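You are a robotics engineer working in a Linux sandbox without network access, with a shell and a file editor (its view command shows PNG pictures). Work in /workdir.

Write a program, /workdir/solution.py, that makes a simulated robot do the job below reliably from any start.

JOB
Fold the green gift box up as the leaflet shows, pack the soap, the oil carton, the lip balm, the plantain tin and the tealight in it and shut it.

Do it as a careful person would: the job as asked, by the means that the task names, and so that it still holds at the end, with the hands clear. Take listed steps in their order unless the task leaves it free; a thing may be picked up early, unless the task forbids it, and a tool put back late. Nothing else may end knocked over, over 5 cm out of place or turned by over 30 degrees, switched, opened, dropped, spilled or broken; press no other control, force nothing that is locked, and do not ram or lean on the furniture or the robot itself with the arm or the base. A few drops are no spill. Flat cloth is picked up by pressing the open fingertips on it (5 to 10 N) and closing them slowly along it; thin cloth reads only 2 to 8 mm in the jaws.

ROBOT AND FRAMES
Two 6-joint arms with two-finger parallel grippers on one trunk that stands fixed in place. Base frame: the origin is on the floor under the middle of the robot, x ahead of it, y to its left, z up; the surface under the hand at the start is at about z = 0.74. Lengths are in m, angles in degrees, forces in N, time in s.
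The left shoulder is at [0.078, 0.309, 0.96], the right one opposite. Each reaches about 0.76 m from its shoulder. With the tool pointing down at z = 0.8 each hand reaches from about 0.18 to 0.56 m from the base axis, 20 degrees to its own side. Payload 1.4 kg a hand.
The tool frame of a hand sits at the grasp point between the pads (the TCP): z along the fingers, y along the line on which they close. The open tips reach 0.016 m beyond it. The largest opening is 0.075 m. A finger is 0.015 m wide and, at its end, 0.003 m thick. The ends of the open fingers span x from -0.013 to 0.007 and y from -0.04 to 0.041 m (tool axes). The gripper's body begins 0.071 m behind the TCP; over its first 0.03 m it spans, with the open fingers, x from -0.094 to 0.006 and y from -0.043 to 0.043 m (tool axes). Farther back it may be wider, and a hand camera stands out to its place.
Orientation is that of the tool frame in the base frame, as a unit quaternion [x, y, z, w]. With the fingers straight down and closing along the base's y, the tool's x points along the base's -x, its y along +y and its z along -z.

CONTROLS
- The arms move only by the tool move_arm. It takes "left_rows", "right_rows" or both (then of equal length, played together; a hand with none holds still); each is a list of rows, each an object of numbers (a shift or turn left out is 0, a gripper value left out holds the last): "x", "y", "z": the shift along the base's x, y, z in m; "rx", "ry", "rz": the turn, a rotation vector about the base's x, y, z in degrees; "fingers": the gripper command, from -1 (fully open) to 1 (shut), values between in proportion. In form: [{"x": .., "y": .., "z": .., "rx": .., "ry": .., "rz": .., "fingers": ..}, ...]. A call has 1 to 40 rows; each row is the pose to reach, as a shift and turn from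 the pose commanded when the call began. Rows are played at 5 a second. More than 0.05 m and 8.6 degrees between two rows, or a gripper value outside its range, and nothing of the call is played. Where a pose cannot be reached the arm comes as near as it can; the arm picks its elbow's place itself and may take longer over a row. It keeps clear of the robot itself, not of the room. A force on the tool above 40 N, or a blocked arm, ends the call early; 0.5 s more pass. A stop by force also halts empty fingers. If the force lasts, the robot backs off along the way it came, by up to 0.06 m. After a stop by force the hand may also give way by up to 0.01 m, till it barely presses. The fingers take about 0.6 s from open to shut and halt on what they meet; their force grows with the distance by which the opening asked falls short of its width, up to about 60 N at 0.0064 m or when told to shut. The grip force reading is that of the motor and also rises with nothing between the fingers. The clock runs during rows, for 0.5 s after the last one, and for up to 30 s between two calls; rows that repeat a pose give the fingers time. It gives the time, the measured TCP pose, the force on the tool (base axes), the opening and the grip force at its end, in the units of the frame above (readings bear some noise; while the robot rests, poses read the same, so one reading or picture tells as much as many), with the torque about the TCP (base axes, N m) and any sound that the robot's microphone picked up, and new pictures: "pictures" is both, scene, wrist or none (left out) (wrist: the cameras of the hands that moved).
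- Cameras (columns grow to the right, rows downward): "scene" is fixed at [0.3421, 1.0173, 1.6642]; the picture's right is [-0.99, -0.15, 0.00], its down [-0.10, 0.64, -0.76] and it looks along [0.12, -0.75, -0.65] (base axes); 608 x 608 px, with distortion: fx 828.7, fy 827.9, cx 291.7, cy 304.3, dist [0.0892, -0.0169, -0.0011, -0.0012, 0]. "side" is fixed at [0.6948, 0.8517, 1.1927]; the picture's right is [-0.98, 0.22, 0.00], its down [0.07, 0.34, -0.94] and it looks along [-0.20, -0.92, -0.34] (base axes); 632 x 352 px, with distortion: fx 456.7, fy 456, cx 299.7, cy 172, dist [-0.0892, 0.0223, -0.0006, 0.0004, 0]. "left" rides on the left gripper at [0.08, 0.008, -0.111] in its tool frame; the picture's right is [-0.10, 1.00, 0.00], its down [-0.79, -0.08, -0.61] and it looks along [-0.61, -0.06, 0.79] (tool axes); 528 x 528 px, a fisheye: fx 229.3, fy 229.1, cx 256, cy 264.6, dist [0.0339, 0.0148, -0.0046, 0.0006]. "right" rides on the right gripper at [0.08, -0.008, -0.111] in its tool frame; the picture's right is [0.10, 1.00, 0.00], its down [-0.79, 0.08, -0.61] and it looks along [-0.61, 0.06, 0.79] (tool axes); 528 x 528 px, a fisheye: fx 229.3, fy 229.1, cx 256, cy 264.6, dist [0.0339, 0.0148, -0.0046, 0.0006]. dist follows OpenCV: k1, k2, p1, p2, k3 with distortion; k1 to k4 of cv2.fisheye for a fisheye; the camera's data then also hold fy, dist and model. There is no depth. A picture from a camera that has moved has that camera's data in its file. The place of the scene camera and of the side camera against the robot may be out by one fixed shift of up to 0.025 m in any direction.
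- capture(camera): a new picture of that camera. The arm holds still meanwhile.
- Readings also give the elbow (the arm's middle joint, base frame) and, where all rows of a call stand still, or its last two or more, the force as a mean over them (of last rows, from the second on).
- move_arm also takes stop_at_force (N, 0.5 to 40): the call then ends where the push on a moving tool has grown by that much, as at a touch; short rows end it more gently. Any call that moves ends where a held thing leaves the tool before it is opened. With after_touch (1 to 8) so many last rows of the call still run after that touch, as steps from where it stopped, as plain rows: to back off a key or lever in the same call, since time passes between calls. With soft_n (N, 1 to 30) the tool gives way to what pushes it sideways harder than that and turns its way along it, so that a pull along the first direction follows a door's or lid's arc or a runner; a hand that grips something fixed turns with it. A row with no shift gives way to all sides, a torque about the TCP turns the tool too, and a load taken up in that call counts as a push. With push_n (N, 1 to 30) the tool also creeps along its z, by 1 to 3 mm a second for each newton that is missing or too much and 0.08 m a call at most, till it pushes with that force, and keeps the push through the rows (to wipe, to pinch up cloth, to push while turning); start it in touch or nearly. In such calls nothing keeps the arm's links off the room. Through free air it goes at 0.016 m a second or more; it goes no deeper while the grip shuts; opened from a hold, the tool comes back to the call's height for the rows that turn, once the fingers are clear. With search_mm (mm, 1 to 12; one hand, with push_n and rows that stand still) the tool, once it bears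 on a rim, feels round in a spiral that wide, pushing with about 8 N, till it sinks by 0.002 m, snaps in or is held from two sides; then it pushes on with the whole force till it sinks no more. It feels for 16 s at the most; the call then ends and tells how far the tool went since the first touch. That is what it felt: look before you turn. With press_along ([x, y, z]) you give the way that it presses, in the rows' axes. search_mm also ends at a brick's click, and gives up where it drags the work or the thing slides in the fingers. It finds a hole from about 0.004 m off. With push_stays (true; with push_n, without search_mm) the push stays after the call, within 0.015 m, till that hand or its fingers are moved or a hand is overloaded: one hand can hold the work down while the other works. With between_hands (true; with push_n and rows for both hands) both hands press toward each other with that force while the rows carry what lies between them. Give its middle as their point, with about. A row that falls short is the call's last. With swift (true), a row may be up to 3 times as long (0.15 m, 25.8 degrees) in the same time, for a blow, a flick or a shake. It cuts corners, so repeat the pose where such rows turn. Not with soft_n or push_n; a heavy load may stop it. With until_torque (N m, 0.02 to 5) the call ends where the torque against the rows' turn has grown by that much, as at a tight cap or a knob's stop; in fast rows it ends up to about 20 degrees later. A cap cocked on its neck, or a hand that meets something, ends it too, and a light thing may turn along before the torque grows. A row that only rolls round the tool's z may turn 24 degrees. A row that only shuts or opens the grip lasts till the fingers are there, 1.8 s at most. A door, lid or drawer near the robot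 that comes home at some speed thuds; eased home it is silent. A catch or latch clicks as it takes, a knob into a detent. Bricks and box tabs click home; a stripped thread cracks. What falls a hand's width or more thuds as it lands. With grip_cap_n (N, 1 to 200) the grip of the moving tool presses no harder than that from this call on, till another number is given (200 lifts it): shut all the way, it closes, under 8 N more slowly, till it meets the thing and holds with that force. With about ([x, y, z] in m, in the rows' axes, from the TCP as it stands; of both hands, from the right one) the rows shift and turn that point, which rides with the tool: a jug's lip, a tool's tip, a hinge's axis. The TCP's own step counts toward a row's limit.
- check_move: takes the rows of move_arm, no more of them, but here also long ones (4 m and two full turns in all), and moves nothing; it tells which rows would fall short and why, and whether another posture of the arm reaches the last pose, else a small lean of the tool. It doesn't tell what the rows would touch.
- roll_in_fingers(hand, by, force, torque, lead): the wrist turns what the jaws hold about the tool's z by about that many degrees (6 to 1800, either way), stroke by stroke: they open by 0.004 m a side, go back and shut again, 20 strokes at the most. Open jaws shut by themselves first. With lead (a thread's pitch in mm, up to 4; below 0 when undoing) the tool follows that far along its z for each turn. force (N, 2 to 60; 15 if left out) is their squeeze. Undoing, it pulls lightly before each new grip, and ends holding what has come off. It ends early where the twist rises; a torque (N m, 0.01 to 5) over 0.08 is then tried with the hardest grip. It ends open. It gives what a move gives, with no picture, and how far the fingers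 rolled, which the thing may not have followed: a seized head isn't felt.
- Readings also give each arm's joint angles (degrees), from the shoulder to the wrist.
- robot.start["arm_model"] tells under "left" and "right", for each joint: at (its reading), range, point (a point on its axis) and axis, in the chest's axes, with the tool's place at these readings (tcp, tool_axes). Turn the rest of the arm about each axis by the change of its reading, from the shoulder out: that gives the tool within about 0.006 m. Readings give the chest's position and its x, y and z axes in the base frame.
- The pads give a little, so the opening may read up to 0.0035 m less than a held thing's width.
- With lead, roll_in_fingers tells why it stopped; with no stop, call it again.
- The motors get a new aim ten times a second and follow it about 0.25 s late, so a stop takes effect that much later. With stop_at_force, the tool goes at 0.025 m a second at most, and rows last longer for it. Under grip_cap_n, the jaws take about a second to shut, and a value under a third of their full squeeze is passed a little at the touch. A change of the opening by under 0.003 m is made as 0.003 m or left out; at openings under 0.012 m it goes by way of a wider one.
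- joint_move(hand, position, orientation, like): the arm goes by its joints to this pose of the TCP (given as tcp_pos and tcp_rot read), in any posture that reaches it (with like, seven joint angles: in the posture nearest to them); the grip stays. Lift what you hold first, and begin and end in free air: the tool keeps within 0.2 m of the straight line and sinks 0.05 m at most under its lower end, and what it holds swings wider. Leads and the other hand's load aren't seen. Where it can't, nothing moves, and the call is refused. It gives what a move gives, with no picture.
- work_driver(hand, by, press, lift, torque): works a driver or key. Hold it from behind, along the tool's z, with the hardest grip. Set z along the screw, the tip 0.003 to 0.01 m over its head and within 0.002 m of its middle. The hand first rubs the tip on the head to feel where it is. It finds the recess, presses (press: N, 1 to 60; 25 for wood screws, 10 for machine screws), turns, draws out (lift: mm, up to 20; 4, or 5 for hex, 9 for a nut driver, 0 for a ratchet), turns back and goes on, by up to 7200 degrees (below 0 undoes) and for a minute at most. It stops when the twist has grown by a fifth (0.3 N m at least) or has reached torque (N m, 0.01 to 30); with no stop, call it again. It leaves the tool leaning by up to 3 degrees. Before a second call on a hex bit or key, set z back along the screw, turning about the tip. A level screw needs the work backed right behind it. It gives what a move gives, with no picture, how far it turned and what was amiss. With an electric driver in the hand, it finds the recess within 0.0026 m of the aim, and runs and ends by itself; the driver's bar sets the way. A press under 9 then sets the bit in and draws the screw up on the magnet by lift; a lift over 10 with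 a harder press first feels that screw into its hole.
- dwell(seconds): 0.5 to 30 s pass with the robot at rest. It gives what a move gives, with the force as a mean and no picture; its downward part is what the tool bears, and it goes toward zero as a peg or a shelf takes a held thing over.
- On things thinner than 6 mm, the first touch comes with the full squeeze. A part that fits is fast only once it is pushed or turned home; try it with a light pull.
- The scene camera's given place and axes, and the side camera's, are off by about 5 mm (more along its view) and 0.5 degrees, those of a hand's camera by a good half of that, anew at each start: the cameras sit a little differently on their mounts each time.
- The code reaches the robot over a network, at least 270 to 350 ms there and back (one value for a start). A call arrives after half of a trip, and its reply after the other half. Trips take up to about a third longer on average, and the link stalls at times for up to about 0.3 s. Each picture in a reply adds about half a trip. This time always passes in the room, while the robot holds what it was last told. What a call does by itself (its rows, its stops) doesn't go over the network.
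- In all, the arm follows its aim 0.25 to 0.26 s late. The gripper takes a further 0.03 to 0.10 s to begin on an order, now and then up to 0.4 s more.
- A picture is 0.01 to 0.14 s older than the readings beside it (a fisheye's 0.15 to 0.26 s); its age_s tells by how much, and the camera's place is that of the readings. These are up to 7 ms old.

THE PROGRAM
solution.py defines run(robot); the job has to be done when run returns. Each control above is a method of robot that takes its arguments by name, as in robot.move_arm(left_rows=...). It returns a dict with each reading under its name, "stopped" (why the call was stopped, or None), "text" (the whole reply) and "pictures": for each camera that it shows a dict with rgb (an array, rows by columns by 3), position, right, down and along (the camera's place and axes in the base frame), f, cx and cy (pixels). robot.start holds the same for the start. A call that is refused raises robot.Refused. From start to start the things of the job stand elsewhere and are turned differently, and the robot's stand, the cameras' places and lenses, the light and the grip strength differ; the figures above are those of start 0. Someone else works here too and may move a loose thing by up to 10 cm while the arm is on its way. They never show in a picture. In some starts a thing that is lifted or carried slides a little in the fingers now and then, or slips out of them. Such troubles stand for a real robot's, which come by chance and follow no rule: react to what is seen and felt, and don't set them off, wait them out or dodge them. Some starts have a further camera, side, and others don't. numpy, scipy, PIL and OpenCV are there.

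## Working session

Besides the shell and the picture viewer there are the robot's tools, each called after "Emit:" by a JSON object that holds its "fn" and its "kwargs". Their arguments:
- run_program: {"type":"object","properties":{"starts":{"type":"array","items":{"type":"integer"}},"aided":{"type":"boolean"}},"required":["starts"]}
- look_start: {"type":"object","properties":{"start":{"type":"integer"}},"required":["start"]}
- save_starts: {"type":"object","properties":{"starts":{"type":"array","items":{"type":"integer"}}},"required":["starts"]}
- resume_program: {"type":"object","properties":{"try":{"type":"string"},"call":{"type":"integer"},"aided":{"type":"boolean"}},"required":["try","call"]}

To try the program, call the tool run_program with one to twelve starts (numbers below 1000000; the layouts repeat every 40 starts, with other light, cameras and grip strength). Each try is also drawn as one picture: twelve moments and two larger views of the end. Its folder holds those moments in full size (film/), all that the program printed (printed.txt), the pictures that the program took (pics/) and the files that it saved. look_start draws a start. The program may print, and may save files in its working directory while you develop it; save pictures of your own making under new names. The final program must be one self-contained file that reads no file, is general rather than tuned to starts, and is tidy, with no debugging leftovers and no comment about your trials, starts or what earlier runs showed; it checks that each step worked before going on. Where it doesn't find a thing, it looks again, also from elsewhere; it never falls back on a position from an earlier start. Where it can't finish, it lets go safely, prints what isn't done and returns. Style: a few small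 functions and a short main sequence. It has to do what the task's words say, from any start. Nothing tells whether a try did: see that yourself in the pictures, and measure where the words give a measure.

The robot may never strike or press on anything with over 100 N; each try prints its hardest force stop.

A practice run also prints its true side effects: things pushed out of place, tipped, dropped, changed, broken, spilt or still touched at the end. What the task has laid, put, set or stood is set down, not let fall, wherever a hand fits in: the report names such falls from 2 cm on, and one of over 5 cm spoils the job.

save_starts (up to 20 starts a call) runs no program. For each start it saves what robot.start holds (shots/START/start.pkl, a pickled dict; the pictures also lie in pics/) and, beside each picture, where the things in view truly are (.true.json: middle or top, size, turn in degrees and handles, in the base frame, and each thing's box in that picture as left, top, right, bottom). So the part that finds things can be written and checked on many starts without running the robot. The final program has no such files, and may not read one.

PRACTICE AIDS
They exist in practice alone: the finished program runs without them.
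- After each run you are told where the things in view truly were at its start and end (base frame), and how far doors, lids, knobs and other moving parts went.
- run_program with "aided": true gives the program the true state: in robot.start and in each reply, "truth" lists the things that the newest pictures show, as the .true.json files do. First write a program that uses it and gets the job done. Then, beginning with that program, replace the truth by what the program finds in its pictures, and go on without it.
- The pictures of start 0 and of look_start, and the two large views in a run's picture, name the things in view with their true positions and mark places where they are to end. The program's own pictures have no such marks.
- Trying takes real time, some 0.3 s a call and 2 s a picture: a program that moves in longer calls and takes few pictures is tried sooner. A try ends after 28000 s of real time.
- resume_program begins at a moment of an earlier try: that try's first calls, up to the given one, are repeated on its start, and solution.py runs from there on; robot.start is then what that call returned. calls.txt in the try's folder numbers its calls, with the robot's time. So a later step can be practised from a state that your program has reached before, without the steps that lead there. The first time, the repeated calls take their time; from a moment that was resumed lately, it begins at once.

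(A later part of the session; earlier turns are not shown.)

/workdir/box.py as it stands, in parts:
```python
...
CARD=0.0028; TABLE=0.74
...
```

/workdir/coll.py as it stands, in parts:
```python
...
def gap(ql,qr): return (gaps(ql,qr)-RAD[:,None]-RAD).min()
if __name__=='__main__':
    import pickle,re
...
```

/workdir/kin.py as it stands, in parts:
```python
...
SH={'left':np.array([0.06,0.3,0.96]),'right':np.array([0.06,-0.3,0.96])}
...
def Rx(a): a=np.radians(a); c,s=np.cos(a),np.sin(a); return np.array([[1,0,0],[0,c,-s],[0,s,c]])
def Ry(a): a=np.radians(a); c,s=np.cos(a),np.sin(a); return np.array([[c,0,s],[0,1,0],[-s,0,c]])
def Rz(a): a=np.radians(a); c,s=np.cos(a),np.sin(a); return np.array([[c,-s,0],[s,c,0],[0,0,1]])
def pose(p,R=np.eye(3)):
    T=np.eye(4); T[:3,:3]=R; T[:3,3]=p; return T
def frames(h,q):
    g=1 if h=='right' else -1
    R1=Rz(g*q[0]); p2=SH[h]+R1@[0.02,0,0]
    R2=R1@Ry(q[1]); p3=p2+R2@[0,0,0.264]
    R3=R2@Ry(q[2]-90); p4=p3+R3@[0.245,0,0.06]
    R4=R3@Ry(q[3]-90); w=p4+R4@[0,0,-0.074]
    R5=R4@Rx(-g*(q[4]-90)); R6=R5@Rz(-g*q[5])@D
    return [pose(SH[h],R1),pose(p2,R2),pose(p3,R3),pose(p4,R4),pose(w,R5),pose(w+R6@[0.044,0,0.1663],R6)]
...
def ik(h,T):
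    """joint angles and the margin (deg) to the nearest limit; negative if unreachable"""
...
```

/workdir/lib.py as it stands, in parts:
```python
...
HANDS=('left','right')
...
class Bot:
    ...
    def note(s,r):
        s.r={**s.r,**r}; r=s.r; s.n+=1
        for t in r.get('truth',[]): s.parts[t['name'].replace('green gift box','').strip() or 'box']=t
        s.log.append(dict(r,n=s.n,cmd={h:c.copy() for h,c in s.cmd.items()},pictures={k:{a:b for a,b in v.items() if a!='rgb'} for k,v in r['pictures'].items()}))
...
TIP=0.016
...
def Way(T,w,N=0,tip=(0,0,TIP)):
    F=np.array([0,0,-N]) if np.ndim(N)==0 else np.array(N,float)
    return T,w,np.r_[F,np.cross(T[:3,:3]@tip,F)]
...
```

View /workdir/runs/028_start64/film.png

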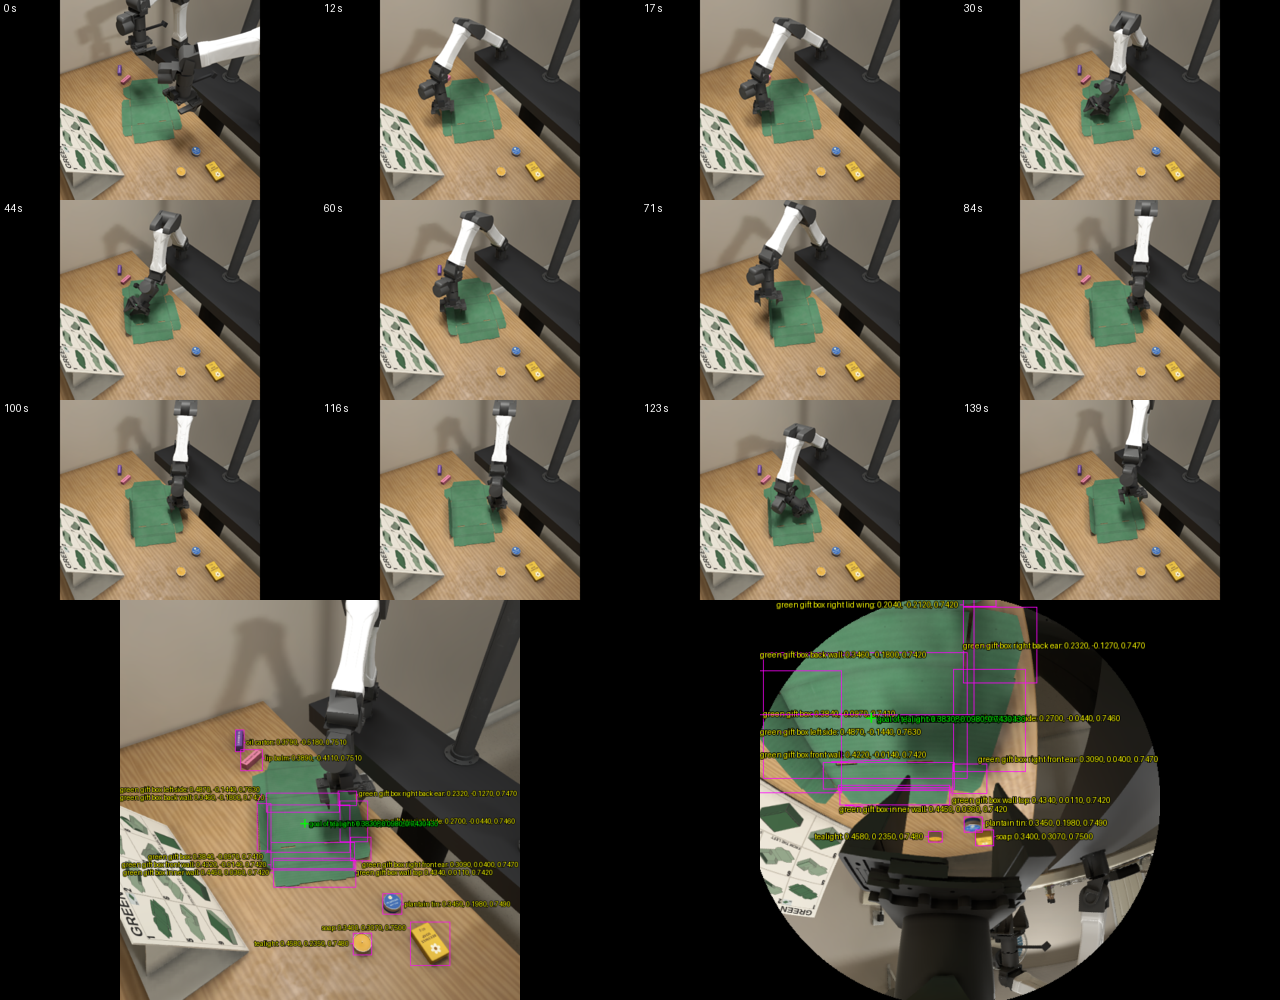

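```bash
cd /workdir; cp ops.py ops_anchor.py; cat > plan.py <<'EOF'
from lib import *
import itertools
OTHER={'left':'right','right':'left'}
def sind(a): return np.sin(np.radians(a))
def cosd(a): return np.cos(np.radians(a))
def hand_points(w):
    """corners of the fingers' bases, the body and the camera, in the tool frame"""
    return np.array([[x,g*(w*500+26),-55] for g in (1,-1) for x in (6,-88)]+[[x,y,-71] for x in (-94,6) for y in (-43,43)]+[[100,0,-100]])/1e3
BALLS=[(1,(0,0,.13),.045),(2,(.03,0,.04),.05),(2,(.11,0,.06),.04),(2,(.18,0,.06),.04),(3,(0,0,0),.065),(3,(0,0,-.037),.065),(4,(0,0,0),.065),
       (5,(-.044,0,-.11),.035),(5,(-.07,.025,-.07),.025),(5,(-.07,-.025,-.07),.025),(5,(-.015,.025,-.07),.025),(5,(-.015,-.025,-.07),.025),(5,(.03,0,-.12),.015),(5,(.08,0,-.115),.025)]
def balls(h,q,w):
    F=frames(h,q); B=BALLS+[(5,(x,g*(w/2+t),z),t) for g in (1,-1) for x,z,t in ((-.003,.008,.006),(-.012,-.018,.012),(-.012,-.045,.016),(-.06,-.045,.016))]
    return np.array([[*(F[k][:3,:3]@p+F[k][:3,3]),r] for k,p,r in B])
def apart(A,B): return (np.linalg.norm(A[:,None,:3]-B[:,:3],axis=2)-A[:,3:]-B[:,3]).min()*1e3
def room(h,T,w):
    """the least margin of a pose (degrees to a joint's end, mm to the table or the trunk), and the arm's shape"""
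    q,m=ik(h,T)
    if m<0: return m,None
    P=hand_points(w)@T[:3,:3].T+T[:3,3]; S=balls(h,q,w); hi=S[4:][S[4:,2]>0.83]
    return min(m*2,(P[:,2].min()-TABLE-0.005)*1e3,(hi[:,0]-hi[:,3]-0.145).min()*1e3),S
def sweep(h,ways):
    m,Ss=99,[]
    for T,w,_ in ways:
        r,S=room(h,T,w); m=min(m,r)
        if S is None: return m,None
        Ss.append(S)
    return m,np.vstack(Ss)
def toward(h,p,tilt,turn=0,roll=0):
    """tool rotation that points down and, by tilt, away from the arm's shoulder"""
    a=np.degrees(np.arctan2(*(np.array(p[:2])-SH[h][:2])[::-1]))
    return Rz(a+turn)@Ry(-tilt)@Rz(roll)@D
def tip_way(p,R,w,F=0,tip=(-0.002,0,TIP)): return Way(pose(p-R@tip,R),w,F,tip)
def holds(h,B,spots):
    out=[]
    for s,tilt,turn,roll in itertools.product(spots,(15,30,42),(-35,0,35),(-60,0,60)):
        p=(B@[*s,CARD,1])[:3]; R=toward(h,p,tilt,turn,roll); m,S=sweep(h,[tip_way(p,R,0)])
        if m>5: out.append((m,S,(s,R),tilt*.05+abs(roll)*.02+abs(turn)*.02))
    return out
def pair(B,works,spots,enough=25):
    """works: (hand, key poses, cost, label). Gives the best of them with a place for the other hand to hold"""
    best=(-999,); H={}; W=[]
    for h,ways,cost,label in works:
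        m,S=sweep(h,ways)
        if m>0: W.append((min(m,enough)-cost,m,S,h,cost,label))
    for top,m,S,h,cost,label in sorted(W,key=lambda x:-x[0]):
        if top<=best[0]: break
        if h not in H: H[h]=holds(OTHER[h],B,spots)
        for mh,Sh,hold,ch in H[h]:
            g=apart(S,Sh); s=min(m,mh,g,enough)-cost-ch
            if s>best[0]: best=(s,h,label,hold,(round(m),round(mh),round(g)))
    return best
def frame(head,cs,beta,phi): return Rz(head)@Ry(-phi)@Rx(beta)@Rz(90*cs)@D
def pusher(B,mid,head,cs,beta,gamma=5):
    out=Rz(head)@[1,0,0]
    def A(x,z,w,N=0,H=0,g=gamma):
        R=frame(head,cs,beta,-g); tip=R.T@(Rz(head)@Ry(g)@[w/2,0,0])+[-0.002,0,TIP]
        return tip_way((B@[*(np.array([*mid,z])+out*x),1])[:3],B[:3,:3]@R,w,B[:3,:3]@(-H*out-[0,0,N]),tip)
    return A
def fold_works(B,mid,head,L,span):
    for h,cs,beta,o in itertools.product(HANDS,(1,-1),range(-40,41,10),(-span,0,span)):
        if beta*cs>-25:
            m=np.array(mid)+(Rz(head)@[0,o,0])[:2]; A=pusher(B,m,head,cs,beta)
            yield h,[A(L+.01,0,.075),A(L+.01,.04,.075),A(-.03,.012,.035)],abs(beta)*.1+abs(o)*60,(m,cs,beta)
FLOOR=[(u,v) for u in (-.04,0,.04) for v in (-.05,.05)]
if __name__=='__main__':
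    import sys,time; sys.path.insert(0,'/tmp')
    from lay import L as LAY
    for s,T in enumerate(LAY):
        b=T['green gift box']; B=pose([*b['centre'][:2],.74],Rz(b['yaw']-180)); t=time.time(); o=[]
        for mid,head,L,span,spots in (((-.1015,0),180,.0476,.04,FLOOR),((.1015,0),0,.0476,.04,FLOOR),((0,-.2386),-90,.0374,.06,[(u,-.135) for u in (-.07,0,.07)])):
            r=pair(B,fold_works(B,mid,head,L,span),spots)
            o.append('%4d'%r[0]+(' %s%+d b%3d %-15s'%(r[1][0],*r[2][1:],str(r[4]).replace(' ','')) if len(r)>1 else ' '*25))
        print('%2d %.2f %5.2f %3d'%(s,*b['centre'][:2],b['yaw']%360-180),*o,'%.1f'%(time.time()-t))
EOF
python3 plan.py
```

```text
 0 0.47 -0.08 -18   20 l+1 b 10 (61,33,26)        18 r+1 b 30 (47,47,35)        22 r+1 b  0 (63,46,36)      0.8
 1 0.49 -0.08  -7   19 l+1 b 20 (56,46,25)      -999                            22 r+1 b  0 (63,46,29)      0.5
 2 0.43 -0.00   6   20 r-1 b-10 (61,33,26)        17 l-1 b-30 (25,47,38)        22 r+1 b  0 (63,51,25)      1.0
 3 0.48  0.00  -8   20 l+1 b 10 (61,33,25)      -999                            22 r+1 b  0 (63,51,25)      0.6
 4 0.46  0.00 -14   20 l+1 b 10 (61,46,25)        18 r+1 b 30 (27,47,34)        22 r+1 b  0 (63,46,36)      1.0
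 5 0.42 -0.02 -13   20 l+1 b 10 (61,46,25)        19 r+1 b 30 (48,52,29)        22 r+1 b  0 (63,51,26)      1.0
 6 0.41  0.04  -9   20 l+1 b 10 (49,46,26)        18 r+1 b 30 (48,47,36)        22 r+1 b  0 (63,51,26)      0.7
 7 0.48  0.01  10   20 r-1 b-10 (61,33,25)        -1 l-1 b-40 (5,64,18)         22 r+1 b  0 (37,47,27)      0.7
 8 0.49  0.00 -11   20 l+1 b 10 (61,33,27)      -999                            22 r+1 b  0 (63,46,36)      0.6
 9 0.49  0.10  -1   20 l+1 b 10 (61,33,25)      -999                            22 r+1 b  0 (52,46,35)      0.5
10 0.37  0.07  24   20 r-1 b-20 (27,60,26)        23 l-1 b  0 (36,47,37)        21 r+1 b  0 (56,28,40)      0.8
11 0.43  0.08  -9   21 l+1 b  0 (63,33,25)        13 r+1 b 40 (21,64,28)        22 r+1 b  0 (63,46,35)      1.0
12 0.41 -0.02   5   20 r-1 b-10 (54,33,27)        18 r-1 b 20 (24,64,41)        21 r+1 b  0 (63,32,31)      0.9
13 0.45 -0.05  17   21 r+1 b-10 (38,47,27)        18 l-1 b-30 (29,64,27)        21 r+1 b  0 (38,33,37)      0.6
14 0.49 -0.06  -3   19 r-1 b-20 (56,46,26)      -999                            22 r+1 b  0 (63,46,27)      0.5
15 0.52  0.04 -13   20 l-1 b  0 (25,33,26)      -999                            22 r+1 b  0 (63,46,42)      0.5
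16 0.43  0.01  -7   20 l+1 b 10 (61,33,26)        15 r+1 b 40 (21,47,27)        22 r+1 b  0 (63,51,26)      0.9
17 0.38 -0.01   3   19 r-1 b  0 (30,60,26)        20 l-1 b-30 (48,60,28)        21 r+1 b  0 (63,33,39)      0.8
18 0.46  0.07   7   19 l+1 b 20 (56,46,26)        13 l+1 b-20 (19,64,41)        22 r+1 b  0 (53,51,28)      0.7
19 0.45  0.01  -6   20 l+1 b 10 (61,33,25)        13 r+1 b 40 (21,64,22)        22 r+1 b  0 (63,51,26)      0.7
20 0.34 -0.02  16   19 r+1 b-20 (25,64,34)        21 r-1 b  0 (27,47,28)        21 r+1 b  0 (63,51,25)      0.6
21 0.42  0.10  15   19 r-1 b-20 (56,46,28)        20 l-1 b-20 (56,60,25)        21 r+1 b  0 (48,33,31)      0.8
22 0.47 -0.05   0   19 r-1 b-20 (56,46,27)      -999                            21 r+1 b  0 (63,33,26)      0.6
23 0.32  0.05  22   10 r+1 b-20 (15,64,34)        22 l-1 b  0 (54,41,25)        22 r+1 b  0 (63,51,25)      0.5
24 0.40 -0.11 -24   20 l+1 b 10 (52,46,25)        22 r+1 b  0 (25,44,55)        21 r+1 b  0 (47,33,55)      0.8
25 0.42  0.09 -25   22 l-1 b  0 (58,60,28)        20 r+1 b 30 (36,60,28)        22 r+1 b  0 (63,28,25)      0.9
26 0.46  0.07  -1   20 l+1 b 10 (61,33,25)      -999                            22 r+1 b  0 (63,51,26)      0.8
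27 0.43 -0.01  -4   19 l+1 b 20 (56,46,27)        15 r+1 b 40 (21,47,30)        22 r+1 b  0 (63,51,27)      0.8
28 0.41 -0.03  -6   19 l+1 b 20 (54,46,28)        20 r+1 b 30 (42,60,28)        22 r+1 b  0 (63,51,28)      1.0
29 0.33  0.07  -2 -999                            22 l-1 b  0 (39,25,24)        20 r+1 b-20 (30,36,25)      0.6
30 0.38  0.02  -6   20 l+1 b 10 (25,46,25)        20 l-1 b-30 (38,60,28)        22 r+1 b  0 (63,31,28)      1.0
31 0.42  0.10  -7   21 l-1 b  0 (25,54,25)        13 r+1 b 40 (21,64,29)        22 r+1 b  0 (63,46,35)      0.9
32 0.47 -0.08  20   21 r+1 b-10 (48,47,30)        14 l-1 b-40 (21,64,23)        20 r+1 b 10 (57,33,24)      0.8
33 0.43  0.05   1   19 l+1 b 20 (56,46,28)        18 l+1 b-20 (24,64,41)        22 r+1 b  0 (63,51,28)      0.8
34 0.41  0.02 -13   20 l+1 b  0 (49,33,25)        19 r+1 b 30 (48,53,29)        22 r+1 b  0 (63,41,26)      0.7
35 0.48  0.05  -1   19 l+1 b 20 (56,46,27)      -999                            22 r+1 b  0 (63,51,26)      0.6
36 0.39 -0.10 -20   20 l+1 b 10 (45,33,28)        22 r+1 b 10 (54,60,35)        21 r+1 b  0 (58,33,52)      0.7
37 0.45 -0.03 -12   20 l+1 b 10 (61,33,26)        18 r+1 b 30 (37,47,36)        22 r+1 b  0 (63,51,26)      0.7
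38 0.48  0.07   6   19 l+1 b 20 (56,46,26)      -999                            22 r+1 b  0 (48,51,27)      0.5
39 0.37  0.03   3   14 l+1 b-10 (22,33,26)        20 l-1 b-20 (56,53,25)        21 r+1 b  0 (63,33,40)      0.7
```

```bash
cd /workdir; ls -la; wc -l *.py; cat lib.py
```

```text
total 104
drwxr-xr-x  8 agent agent 4096 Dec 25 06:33 .
drwxr-xr-x 22 root  root  4096 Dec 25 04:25 ..
drwxr-xr-x  2 agent agent 4096 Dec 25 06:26 __pycache__
-rw-r--r--  1 agent agent 5916 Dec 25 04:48 box.py
-rw-r--r--  1 agent agent 2481 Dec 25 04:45 cam.py
-rw-r--r--  1 agent agent 1923 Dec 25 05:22 coll.py
-rw-r--r--  1 agent agent 1605 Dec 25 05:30 finger.py
-rw-r--r--  1 agent agent 3146 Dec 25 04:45 fit0.py
-rw-r--r--  1 agent agent 2566 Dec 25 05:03 kin.py
-rwxr-xr-x  1 agent agent  205 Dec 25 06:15 last.sh
-rw-r--r--  1 agent agent 8898 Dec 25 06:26 lib.py
-rw-r--r--  1 agent agent 1670 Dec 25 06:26 mock.py
-rw-r--r--  1 agent agent  648 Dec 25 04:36 mont.py
-rw-r--r--  1 agent agent 3812 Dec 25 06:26 ops.py
-rw-r--r--  1 agent agent 3812 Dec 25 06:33 ops_anchor.py
drwxr-xr-x  2 agent agent 4096 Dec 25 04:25 pics
-rw-r--r--  1 agent agent 4277 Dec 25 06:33 plan.py
drwxr-xr-x 34 agent agent 4096 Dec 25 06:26 runs
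drwxr-xr-x 42 agent agent 4096 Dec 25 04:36 shots
-rw-r--r--  1 agent agent  409 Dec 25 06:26 solution.py
drwxr-xr-x  3 agent agent 4096 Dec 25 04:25 start0
drwxr-xr-x  2 agent agent 4096 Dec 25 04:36 v
   98 box.py
   47 cam.py
   30 coll.py
   24 finger.py
   48 fit0.py
   42 kin.py
  159 lib.py
   24 mock.py
   11 mont.py
   57 ops.py
   57 ops_anchor.py
   73 plan.py
    9 solution.py
  679 total
import numpy as np, pickle, time, re
from scipy.spatial.transform import Rotation as Rot
from kin import *
np.set_printoptions(precision=4,suppress=True,linewidth=200)
HANDS=('left','right')
def rv(R): return Rot.from_matrix(R).as_rotvec(degrees=True)
def rm(v): return Rot.from_rotvec(v,degrees=True).as_matrix()
def read(r,h): return pose(r[h+'_tcp_pos'],Rot.from_quat(r[h+'_tcp_rot']).as_matrix())
def lerp(A,B,s): return pose(A[:3,3]+s*(B[:3,3]-A[:3,3]),rm(s*rv(B[:3,:3]@A[:3,:3].T))@A[:3,:3])
def dist(A,B): return np.linalg.norm(A[:3,3]-B[:3,3]),np.linalg.norm(rv(A[:3,:3]@B[:3,:3].T))
class Bot:
    def __init__(s,robot):
        s.robot=robot; s.r=robot.start; s.cmd={h:read(s.r,h) for h in HANDS}; s.log=[]; s.n=0; s.parts={}
    def dense(s,h,ways,step,turn):
        out=[]; A=s.cmd[h]
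        for B in ways:
            d,a=dist(A,B); n=int(max(d/step,a/turn))+1
            out+=[lerp(A,B,k/n) for k in range(1,n+1)]; A=B
        return out
    def play(s,paths,f=None,pic='none',**kw):
        n=max(len(p) for p in paths.values()); f=f or {}
        paths={h:(p+[p[-1]]*n)[:n] for h,p in paths.items()}
        f={h:(list(g)+[g[-1]]*n)[:n] if np.ndim(g) else [g]*n for h,g in f.items()}
        k=0
        while k<n:
            args={}
            for h,p in paths.items():
                p=p[k:k+40]; C=s.cmd[h]
                args[h+'_rows']=[dict(zip(['x','y','z','rx','ry','rz'],map(float,np.r_[T[:3,3]-C[:3,3],rv(T[:3,:3]@C[:3,:3].T)]))) for T in p]
                if h in f:
                    for r,v in zip(args[h+'_rows'],f[h][k:]): r['fingers']=float(v)
                s.cmd[h]=p[-1]
            s.note(s.robot.move_arm(**args,pictures=pic if k+40>=n else 'none',**kw))
            extra=[l for l in s.r['text'].split('\n') if not l.startswith(('left_','right_','chest','time','left joints allow','right joints allow','stops so far'))]
            if extra and not s.r['stopped']: say('NOTE',s.n,extra)
            if s.r['stopped'] and 'held thing' in s.r['stopped']:
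                say('STOP',s.n,s.r['stopped'][:30]); m=re.search(r'row (\d+)',s.r['stopped']); k=max(0,min(n-1,k+(int(m.group(1))-2 if m else 39)))
                for h in paths:
                    s.cmd[h]=read(s.r,h); paths[h][k:k]=[lerp(s.cmd[h],paths[h][k],t) for t in (.15,.35,.55,.8)]
                    if h in f: f[h][k:k]=[f[h][k]]*4
                n+=4; continue
            if s.r['stopped'] or 'out of reach' in s.r['text']:
                say('STOP',s.n,s.r['stopped']); raise Exception('stop')
            k+=40
        return s.r
    def note(s,r):
        s.r={**s.r,**r}; r=s.r; s.n+=1
        for t in r.get('truth',[]): s.parts[t['name'].replace('green gift box','').strip() or 'box']=t
        s.log.append(dict(r,n=s.n,cmd={h:c.copy() for h,c in s.cmd.items()},pictures={k:{a:b for a,b in v.items() if a!='rgb'} for k,v in r['pictures'].items()}))
    def go(s,h,*ways,f=None,pic='none',step=0.035,turn=7,hold=1,**kw):
        p=s.dense(h,ways,step,turn)
        return s.play({h:p+[p[-1]]*hold},None if f is None else {h:f},pic,**kw)
    def cap(s,c):
        r=s.robot.capture(camera=c); s.note(r); return r['pictures'][c]
    def save(s): pickle.dump(s.log,open('log.pkl','wb'))
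from box import *
import cam
BAND=np.array([0.45,1.3,0.9,0.65,0.55,0.7])
TIP=0.016
_log=[]
def say(*a):
    open('log.txt','a').write(' '.join(str(x) for x in a)+'\n')
class Arm(Bot):
    def __init__(s,robot):
        super().__init__(robot)
        s.delta={h:np.zeros(6) for h in HANDS}; s.ff={h:np.zeros(6) for h in HANDS}; s.goal={h:s.cmd[h] for h in HANDS}
        s.mount={h:np.zeros(3) for h in HANDS}; s.ang={}; s.B=np.eye(4); s.truth(s.r)
    def truth(s,r):
        pts=[]
        for t in r.get('truth',[]):
            n=t['name'].replace('green gift box','').strip()
            if n in TRUE and 'now' in t: s.ang[TRUE[n]]=t['now']
            if n=='': s.box=t; s.B=pose([*t['centre'][:2],TABLE],Rz(t['yaw']-180))
    def note(s,r): super().note(r); s.truth(r)
    def q(s,h): return ik(h,read(s.r,h))[0]
    def now(s,h): return fk(h,s.q(h)+s.delta[h])
    def look(s,h,c=None):
        c=c or s.cap(h); Tr=read(s.r,h); M=np.linalg.inv(Tr)@camT(c)@s.mount[h]; q=s.q(h)
        f=lambda x:stack(np.linalg.inv(fk(h,q+x)@M)@s.B,s.ang)
        first=not s.delta[h].any()
        x,cov,n,m=fit([(c,f)],s.delta[h],np.eye(6)*(9 if first else .5),(25,20,12,7,4,3,2) if first else (10,6,4,3,2))
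        s.delta[h]=x; say('look',h,x.round(1),n,m); cv2.imwrite(f'look{s.n:03d}_{h}.png',draw(c,f(x)))
    def plan(s,h,ways,step=0.03,turn=6,comp=1):
        out=[]; A=s.goal[h]; qp=ik(h,A)[0]; worst=99
        for Bn in ways:
            d,a=dist(A,Bn); n=int(max(d/step,a/turn))+1
            for k in range(1,n+1):
                q,m=ik(h,lerp(A,Bn,k/n)); worst=min(worst,m); dq=q-qp; qp=q
                s.ff[h]=np.clip(s.ff[h]+dq*6,-BAND,BAND)*comp
                out.append(fk(h,q-s.delta[h]+s.ff[h]))
            A=Bn
        if worst<3: say('margin',h,worst)
        s.goal[h]=A
        return s.dense(h,out,0.048,8.3)
    def move(s,h,*ways,f=None,pic='none',step=0.03,turn=6,hold=1,**kw):
        p=s.plan(h,ways,step,turn)
        s.play({h:p+[p[-1]]*hold},None if f is None else {h:f},pic,**kw)
        if pic=='wrist': s.look(h,s.r['pictures'][h])
    def settle(s,h,n=3,tol=0.0012):
        for _ in range(n):
            e=ik(h,s.goal[h])[0]-s.delta[h]-s.q(h); err=(s.now(h)@[0,0,TIP,1]-s.goal[h]@[0,0,TIP,1])[:3]
            qc=ik(h,s.cmd[h])[0]; say(' settle',h,(err*1e3).round(1))
            if np.linalg.norm(err)<tol: break
            lead=qc-s.q(h); new=np.where(abs(e)>0.08,e+np.sign(e)*np.maximum(BAND*.9,lead*np.sign(e)),lead)
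            s.ff[h]=np.clip(new-e,-BAND,BAND); s.go(h,fk(h,s.q(h)+new),hold=1)
    def at(s,p,R,tip=(0,0,TIP)):
        return s.B@pose(np.array(p)-R@tip,R)
    def tip(s,h,tip=(0,0,TIP)): return ((np.linalg.inv(s.B)@s.now(h)@[*tip,1])[:3]*1e3).round(1)
    def tell(s,h,tag='',tip=(0,0,TIP)):
        say(s.n,tag,h[0],'tip',s.tip(h,tip),'F',np.round(s.r[h+'_ft_force'],1),'w',s.r[h+'_width'],'box',s.box['centre'],s.box['yaw'],s.box['tilt'],{k:v for k,v in s.ang.items() if abs(v)>0.5})
K=np.radians([80,80,80,30,10,10.])
FLEX=np.zeros(6)
def Way(T,w,N=0,tip=(0,0,TIP)):
    F=np.array([0,0,-N]) if np.ndim(N)==0 else np.array(N,float)
    return T,w,np.r_[F,np.cross(T[:3,:3]@tip,F)]
def run_ways(s,h,*ways,pic='none',step=0.03,turn=6,hold=1,comp=1,**kw):
    A,wa,La=s.goal[h],s.w[h],s.load[h]; rows=[];fs=[]; worst=99; C=s.cmd[h]
    aim=lambda q,L:q-s.delta[h]+(jac(h,q).T@L)*(1/K+FLEX)
    qp=ik(h,A)[0]
    for Bn,wb,Lb in ways:
        d,a=dist(A,Bn); n=int(max(d/step,a/turn,np.linalg.norm((Lb-La)[:3])/4,abs(wb-wa)/0.03))+1
        for k in range(1,n+1):
            t=k/n; q,m=ik(h,lerp(A,Bn,t)); worst=min(worst,m)
            s.ff[h]=np.clip(s.ff[h]+(q-qp)*6,-BAND,BAND)*comp; qp=q
            T=fk(h,aim(q,La+t*(Lb-La))+s.ff[h]); d,a=dist(C,T); m=int(max(d/0.048,a/8.3))+1
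            rows+=[lerp(C,T,j/m) for j in range(1,m+1)]; fs+=[np.clip(1-(wa+t*(wb-wa))/0.0375,-1,1)]*m; C=T
        A,wa,La=Bn,wb,Lb
    if worst<3: say('margin',h,worst)
    s.goal[h],s.w[h],s.load[h]=A,wa,La
    s.play({h:rows+[rows[-1]]*hold},{h:fs},pic,**kw)
Arm.run=run_ways
def true_cam(s,h,c):
    Tr=read(s.r,h); M=np.linalg.inv(Tr)@camT(c)@s.mount[h]; T0=s.now(h)
    g=lambda x:T0@pose(x[:3]*1e-3,rm(x[3:]))
    x,cov,n,m=fit([(c,lambda x:stack(np.linalg.inv(g(x)@M)@s.B,s.ang))],np.zeros(6),np.diag([100,100,100,4,4,4.]),(14,10,6,4,3,2))
    return g(x),n
Arm.true_cam=true_cam
import copy, glob
KEEP=('w','load','cmd','delta','ff','goal','mount','ang','B','n','box')
def _snap(fn):
    def g(s,*a,**k):
        out=fn(s,*a,**k); s.snaps[s.n]=(s.r['time'],s.r['left_tcp_pos'],s.r['right_tcp_pos'],copy.deepcopy({k:getattr(s,k) for k in KEEP})); return out
    return g
for _n in ('run','move','settle','look','cap','go'): setattr(Arm,_n,_snap(getattr(Arm,_n)))
def start(robot,exp):
    b=Arm(robot); b.snaps={}; b.w={h:0.075 for h in HANDS}; b.load={h:np.zeros(6) for h in HANDS}; 
    if robot.start['time']==0:
        import finger
        for h in HANDS:
            c=robot.start['pictures'][h]; M=np.linalg.inv(read(robot.start,h))@camT(c); b.mount[h]=np.linalg.inv(M)@finger.mount(c,M,robot.start[h+'_width'])[0]
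    if robot.start['time']>0:
        for f in sorted(glob.glob('/workdir/runs/*/snaps.pkl'))[::-1]:
            S=pickle.load(open(f,'rb')); hit=[v for v in S.values() if v[0]==robot.start['time'] and np.allclose(v[1],robot.start['left_tcp_pos'],atol=3e-4) and np.allclose(v[2],robot.start['right_tcp_pos'],atol=3e-4)]
            if hit: b.__dict__.update(hit[-1][3]); say('resumed',f,b.n); break
        else: raise Exception('no snapshot')
    try: exp(b)
    except Exception:
        import traceback; say(traceback.format_exc()[-500:])
    finally: b.save(); pickle.dump(b.snaps,open('snaps.pkl','wb'))
```

```bash
cd /workdir; cat ops.py; echo ------; cat plan.py; echo -----; cat solution.py; echo ----; cat last.sh; echo ---; cat mock.py
```

```text
from lib import *
def frame(head,cs,beta,phi):
    """tool rotation: closing line across a crease whose outward heading is head; leaning inward by phi"""
    return Rz(head)@Ry(-phi)@Rx(beta)@Rz(90*cs)@D
def anchored(b,p,head,cs,beta,phi,w,N=0,z=CARD,wcmd=None):
    R=frame(head,cs,beta,phi); n=Rz(head)@Ry(-phi)@[1,0,0]; tip=R.T@(-n*(w/2+0.0012))+[-0.002,0,TIP]
    return Way(b.at([*p,z],R,tip),w if wcmd is None else wcmd,N,tip)
def tips(b,h):
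    w=b.r[h+'_width']; return [b.tip(h,(-0.002,g*w/2,TIP)) for g in (1,-1)]
def tell(b,h,tag):
    A,C=tips(b,h); say(b.n,tag,h[0],A,C,'F',np.round(b.r[h+'_ft_force']),'w %.1f'%(b.r[h+'_width']*1e3),'g',b.r[h+'_gripper_force'],b.box['centre'],b.box['yaw'],b.box['tilt'],' '.join('%s=%d'%(k,round(v)) for k,v in b.ang.items() if abs(v)>0.7))
def crop(b,h,name):
    cv2.imwrite(name+'.png',b.r['pictures'][h]['rgb'][:,:,::-1])
def see(b,h): b.look(h,b.r['pictures'][h])
def sind(a): return np.sin(np.radians(a))
def cosd(a): return np.cos(np.radians(a))
def fold(b,h,mid,head,L,th0,cs,beta,N=15,H=2,lean=45,top=160):
    out=Rz(head)@[1,0,0]; mid=np.array(mid,float); B=b.B.copy()
    def A(d,phi,w,N=0,z=CARD,H=0):
        R=frame(head,cs,beta,phi); n=Rz(head)@Ry(-phi)@[1,0,0]; tip=R.T@(-n*(w/2+0.0012))+[-0.002,0,TIP]
        return Way(B@pose(np.r_[mid-out[:2]*(d+0.0012),z]-R@tip,R),w,N*np.array([0,0,-1.])-H*B[:3,:3]@out,tip)
    run=L*cosd(th0); d=0.004; w=d+run+0.006; up=L*sind(th0)
    b.run(h,A(d,-3,w,z=0.03+up),hold=2,pic='wrist',grip_cap_n=200); see(b,h)
    b.run(h,A(d,-3,w,z=0.010),step=0.008,hold=0); b.settle(h,2)
    b.run(h,A(d,-3,w),A(d,-3,w,2),A(d,-3,w,4),A(d,-3,w,7),A(d,-3,w,10),A(d,-3,w,N),step=0.004,hold=0); tell(b,h,'down')
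    t=np.array(tips(b,h))/1e3-[*mid,0]; d=-(t@out).min(); mid+=(t.mean(0)-out*(t.mean(0)@out))[:2]
    N+=np.clip(25-b.r[h+'_ft_force'][2],0,6)
    close=lambda w0,w1:[A(d,-3,x,N,H=H) for x in np.linspace(w0,w1,int(abs(w0-w1)/0.003)+2)[1:]]
    ways=close(w,d+run-0.003); w=d+run-0.003
    for k in range(5):
        b.run(h,*ways,hold=1); tell(b,h,'grip')
        while b.r[h+'_gripper_force']<3.5 and w>d+0.006:
            w1=max(w-(0.0031 if k==0 or w>d+L*.75 else 0.0093),d+0.004); b.run(h,*close(w,w1),hold=1); w=w1; tell(b,h,'more')
        if w<d+0.015: break
        b.run(h,*[A(d,phi,w,N,H=H) for phi in ((-2,-1,0,1.5,3,5,7,9,*range(12,lean,3),lean) if k==0 else range(0,lean+1,5))],hold=0); tell(b,h,'lean')
        ways=[A(d,lean,w+.005,N),A(d,lean*.8,w+.009,N),A(d,-3,w+.009,N)]+close(w+.009,w-.003); w-=0.003
        if top<60 and k==1: break
    if top<60:
        b.run(h,*ways[:3],A(d,-3,w+.012,0),A(d,-3,w+.012,z=.012),A(d,-3,w+.012,z=.05),hold=1); return tell(b,h,'up')
    N=min(N,13)
    b.run(h,*[A(d,phi,w,N) for phi in np.linspace(0,45,10)],hold=0); tell(b,h,'over')
    d2=L-0.002; w2=min(0.075,d2+L*cosd(62)+0.007)
    b.run(h,A(d,45,w+.006,N),A(d,40,w+.012,N),A(d,0,w+.026,N*.5),A(d,0,w+.026,0),A(d,0,w+.028,z=.011),A(d2,5,w2,z=.011),A(d2,5,w2,z=.006),A(d2,5,w2),A(d2,5,w2,3),A(d2,5,w2,7),A(d2,5,w2,N),hold=0); tell(b,h,'anchor')
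    t=np.array(tips(b,h))/1e3-[*mid,0]; d3=-(t@out).min(); ways=[]
    for th in np.linspace(70,top,16):
        r=0.65*L; x,z=d3+r*cosd(th)+0.002*sind(th),r*sind(th)-0.002*cosd(th)-0.0014
        phi=np.degrees(np.arctan2(z,x)); w=np.hypot(x,z)
        if th<90+phi: phi=min(phi,5+(th-70)*.65); w=d3*cosd(phi)+L*cosd(th-phi)+0.0014
        ways.append(A(d3,phi,w,N))
    b.run(h,*ways,hold=1); tell(b,h,'flat')
    b.run(h,*ways[::-2],A(d3,5,w2,N*.5),A(d3,5,w2,0),A(d3,5,w2,z=.012),A(d3,5,w2,z=L+0.025),hold=1,pic='wrist'); tell(b,h,'up')

import os
START=int(os.getcwd().split('start')[-1]) if 'start' in os.getcwd() else 0
def park(b,h):
    g=1 if h=='left' else -1
    b.run(h,Way(pose([0.28,g*0.47,0.98],Rz(g*30)@D),0.075),step=0.045,turn=8,hold=0)
------
from lib import *
import itertools
OTHER={'left':'right','right':'left'}
def sind(a): return np.sin(np.radians(a))
def cosd(a): return np.cos(np.radians(a))
def hand_points(w):
    """corners of the fingers' bases, the body and the camera, in the tool frame"""
    return np.array([[x,g*(w*500+26),-55] for g in (1,-1) for x in (6,-88)]+[[x,y,-71] for x in (-94,6) for y in (-43,43)]+[[100,0,-100]])/1e3
BALLS=[(1,(0,0,.13),.045),(2,(.03,0,.04),.05),(2,(.11,0,.06),.04),(2,(.18,0,.06),.04),(3,(0,0,0),.065),(3,(0,0,-.037),.065),(4,(0,0,0),.065),
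       (5,(-.044,0,-.11),.035),(5,(-.07,.025,-.07),.025),(5,(-.07,-.025,-.07),.025),(5,(-.015,.025,-.07),.025),(5,(-.015,-.025,-.07),.025),(5,(.03,0,-.12),.015),(5,(.08,0,-.115),.025)]
def balls(h,q,w):
    F=frames(h,q); B=BALLS+[(5,(x,g*(w/2+t),z),t) for g in (1,-1) for x,z,t in ((-.003,.008,.006),(-.012,-.018,.012),(-.012,-.045,.016),(-.06,-.045,.016))]
    return np.array([[*(F[k][:3,:3]@p+F[k][:3,3]),r] for k,p,r in B])
def apart(A,B): return (np.linalg.norm(A[:,None,:3]-B[:,:3],axis=2)-A[:,3:]-B[:,3]).min()*1e3
def room(h,T,w):
    """the least margin of a pose (degrees to a joint's end, mm to the table or the trunk), and the arm's shape"""
    q,m=ik(h,T)
    if m<0: return m,None
    P=hand_points(w)@T[:3,:3].T+T[:3,3]; S=balls(h,q,w); hi=S[4:][S[4:,2]>0.83]
    return min(m*2,(P[:,2].min()-TABLE-0.005)*1e3,(hi[:,0]-hi[:,3]-0.145).min()*1e3),S
def sweep(h,ways):
    m,Ss=99,[]
    for T,w,_ in ways:
        r,S=room(h,T,w); m=min(m,r)
        if S is None: return m,None
        Ss.append(S)
    return m,np.vstack(Ss)
def toward(h,p,tilt,turn=0,roll=0):
    """tool rotation that points down and, by tilt, away from the arm's shoulder"""
    a=np.degrees(np.arctan2(*(np.array(p[:2])-SH[h][:2])[::-1]))
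    return Rz(a+turn)@Ry(-tilt)@Rz(roll)@D
def tip_way(p,R,w,F=0,tip=(-0.002,0,TIP)): return Way(pose(p-R@tip,R),w,F,tip)
def holds(h,B,spots):
    out=[]
    for s,tilt,turn,roll in itertools.product(spots,(15,30,42),(-35,0,35),(-60,0,60)):
        p=(B@[*s,CARD,1])[:3]; R=toward(h,p,tilt,turn,roll); m,S=sweep(h,[tip_way(p,R,0)])
        if m>5: out.append((m,S,(s,R),tilt*.05+abs(roll)*.02+abs(turn)*.02))
    return out
def pair(B,works,spots,enough=25):
    """works: (hand, key poses, cost, label). Gives the best of them with a place for the other hand to hold"""
    best=(-999,); H={}; W=[]
    for h,ways,cost,label in works:
        m,S=sweep(h,ways)
        if m>0: W.append((min(m,enough)-cost,m,S,h,cost,label))
    for top,m,S,h,cost,label in sorted(W,key=lambda x:-x[0]):
        if top<=best[0]: break
        if h not in H: H[h]=holds(OTHER[h],B,spots)
        for mh,Sh,hold,ch in H[h]:
            g=apart(S,Sh); s=min(m,mh,g,enough)-cost-ch
            if s>best[0]: best=(s,h,label,hold,(round(m),round(mh),round(g)))
    return best
def frame(head,cs,beta,phi): return Rz(head)@Ry(-phi)@Rx(beta)@Rz(90*cs)@D
def pusher(B,mid,head,cs,beta,gamma=5):
    out=Rz(head)@[1,0,0]
    def A(x,z,w,N=0,H=0,g=gamma):
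        R=frame(head,cs,beta,-g); tip=R.T@(Rz(head)@Ry(g)@[w/2,0,0])+[-0.002,0,TIP]
        return tip_way((B@[*(np.array([*mid,z])+out*x),1])[:3],B[:3,:3]@R,w,B[:3,:3]@(-H*out-[0,0,N]),tip)
    return A
def fold_works(B,mid,head,L,span):
    for h,cs,beta,o in itertools.product(HANDS,(1,-1),range(-40,41,10),(-span,0,span)):
        if beta*cs>-25:
            m=np.array(mid)+(Rz(head)@[0,o,0])[:2]; A=pusher(B,m,head,cs,beta)
            yield h,[A(L+.01,0,.075),A(L+.01,.04,.075),A(-.03,.012,.035)],abs(beta)*.1+abs(o)*60,(m,cs,beta)
FLOOR=[(u,v) for u in (-.04,0,.04) for v in (-.05,.05)]
if __name__=='__main__':
    import sys,time; sys.path.insert(0,'/tmp')
    from lay import L as LAY
    for s,T in enumerate(LAY):
        b=T['green gift box']; B=pose([*b['centre'][:2],.74],Rz(b['yaw']-180)); t=time.time(); o=[]
        for mid,head,L,span,spots in (((-.1015,0),180,.0476,.04,FLOOR),((.1015,0),0,.0476,.04,FLOOR),((0,-.2386),-90,.0374,.06,[(u,-.135) for u in (-.07,0,.07)])):
            r=pair(B,fold_works(B,mid,head,L,span),spots)
            o.append('%4d'%r[0]+(' %s%+d b%3d %-15s'%(r[1][0],*r[2][1:],str(r[4]).replace(' ','')) if len(r)>1 else ' '*25))
        print('%2d %.2f %5.2f %3d'%(s,*b['centre'][:2],b['yaw']%360-180),*o,'%.1f'%(time.time()-t))
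-----
import sys; sys.path.insert(0,'/workdir')
from ops import *
def run(robot): start(robot,exp)
def exp(b):
    h='right'; park(b,'left')
    b.run(h,anchored(b,(0.09,0),0,1,20,0,0.075,z=0.12),hold=2,pic='wrist'); see(b,h)
    fold(b,h,(0.1015,0),0,0.0476,0,1,20)
    b.run(h,anchored(b,(0.05,0),0,1,20,0,0.06,z=0.10),anchored(b,(-0.09,0),180,-1,-20,0,0.06,z=0.10))
    fold(b,h,(-0.1015,0),180,0.0476,0,-1,-20)
----
cd /workdir; n=$(ls -d runs/* | tail -1 | cut -c6-8); for d in runs/${n}_*; do echo "== $d"; grep -Ev "${1:-settle|more}" $d/log.txt | sed 's/  */ /g; s/\[ /[/g; s/ \]/]/g' | cut -c1-${2:-200}; done; date
---
"""kinematic stand-in that only catches coding errors and reach problems"""
import sys,os,pickle,json,glob,re; sys.path.insert(0,'/workdir')
import numpy as np
from scipy.spatial.transform import Rotation as Rot
S=int(sys.argv[1]); os.makedirs(f'/tmp/mock_start{S}',exist_ok=True); os.chdir(f'/tmp/mock_start{S}'); open('log.txt','w')
import lib, kin
lib.Arm.look=lambda s,h,c=None:None
class R:
    def __init__(s):
        s.start=pickle.load(open(f'/workdir/shots/{S%40}/start.pkl','rb')); s.start['truth']=[t for f in glob.glob(f'/workdir/shots/{S%40}/pics/*.true.json') for t in json.load(open(f))['things']]
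        s.r=dict(s.start); s.k=0
    def move_arm(s,pictures='none',**kw):
        for h in ('left','right'):
            rows=kw.get(h+'_rows')
            if not rows: continue
            P=np.array([[r[k] for k in ('x','y','z')] for r in rows]); assert len(rows)<=40 and np.linalg.norm(np.diff(np.r_[[[0,0,0]],P],axis=0),axis=1).max()<0.05
            r=rows[-1]; s.r[h+'_tcp_pos']=np.array(s.r[h+'_tcp_pos'])+P[-1]; s.r[h+'_tcp_rot']=(Rot.from_rotvec([r['rx'],r['ry'],r['rz']],degrees=True)*Rot.from_quat(s.r[h+'_tcp_rot'])).as_quat()
            if 'fingers' in r: s.r[h+'_width']=(1-r['fingers'])*.0375
            s.r['time']+=len(rows)*.2+.9; s.k+=1; s.r[h+'_gripper_force']=8 if s.r[h+'_width']>.04 else 0
        s.r['stopped']=None; s.r['text']='time'; return dict(s.r)
    def dwell(s,seconds): return dict(s.r)
    def capture(s,camera): return dict(s.r)
import runpy; r=R(); runpy.run_path('/workdir/solution.py')['run'](r); print('time',r.r['time'],'calls',r.k)
print(''.join(l for l in open('log.txt') if not re.match(r' settle|\d+ ',l)))
```

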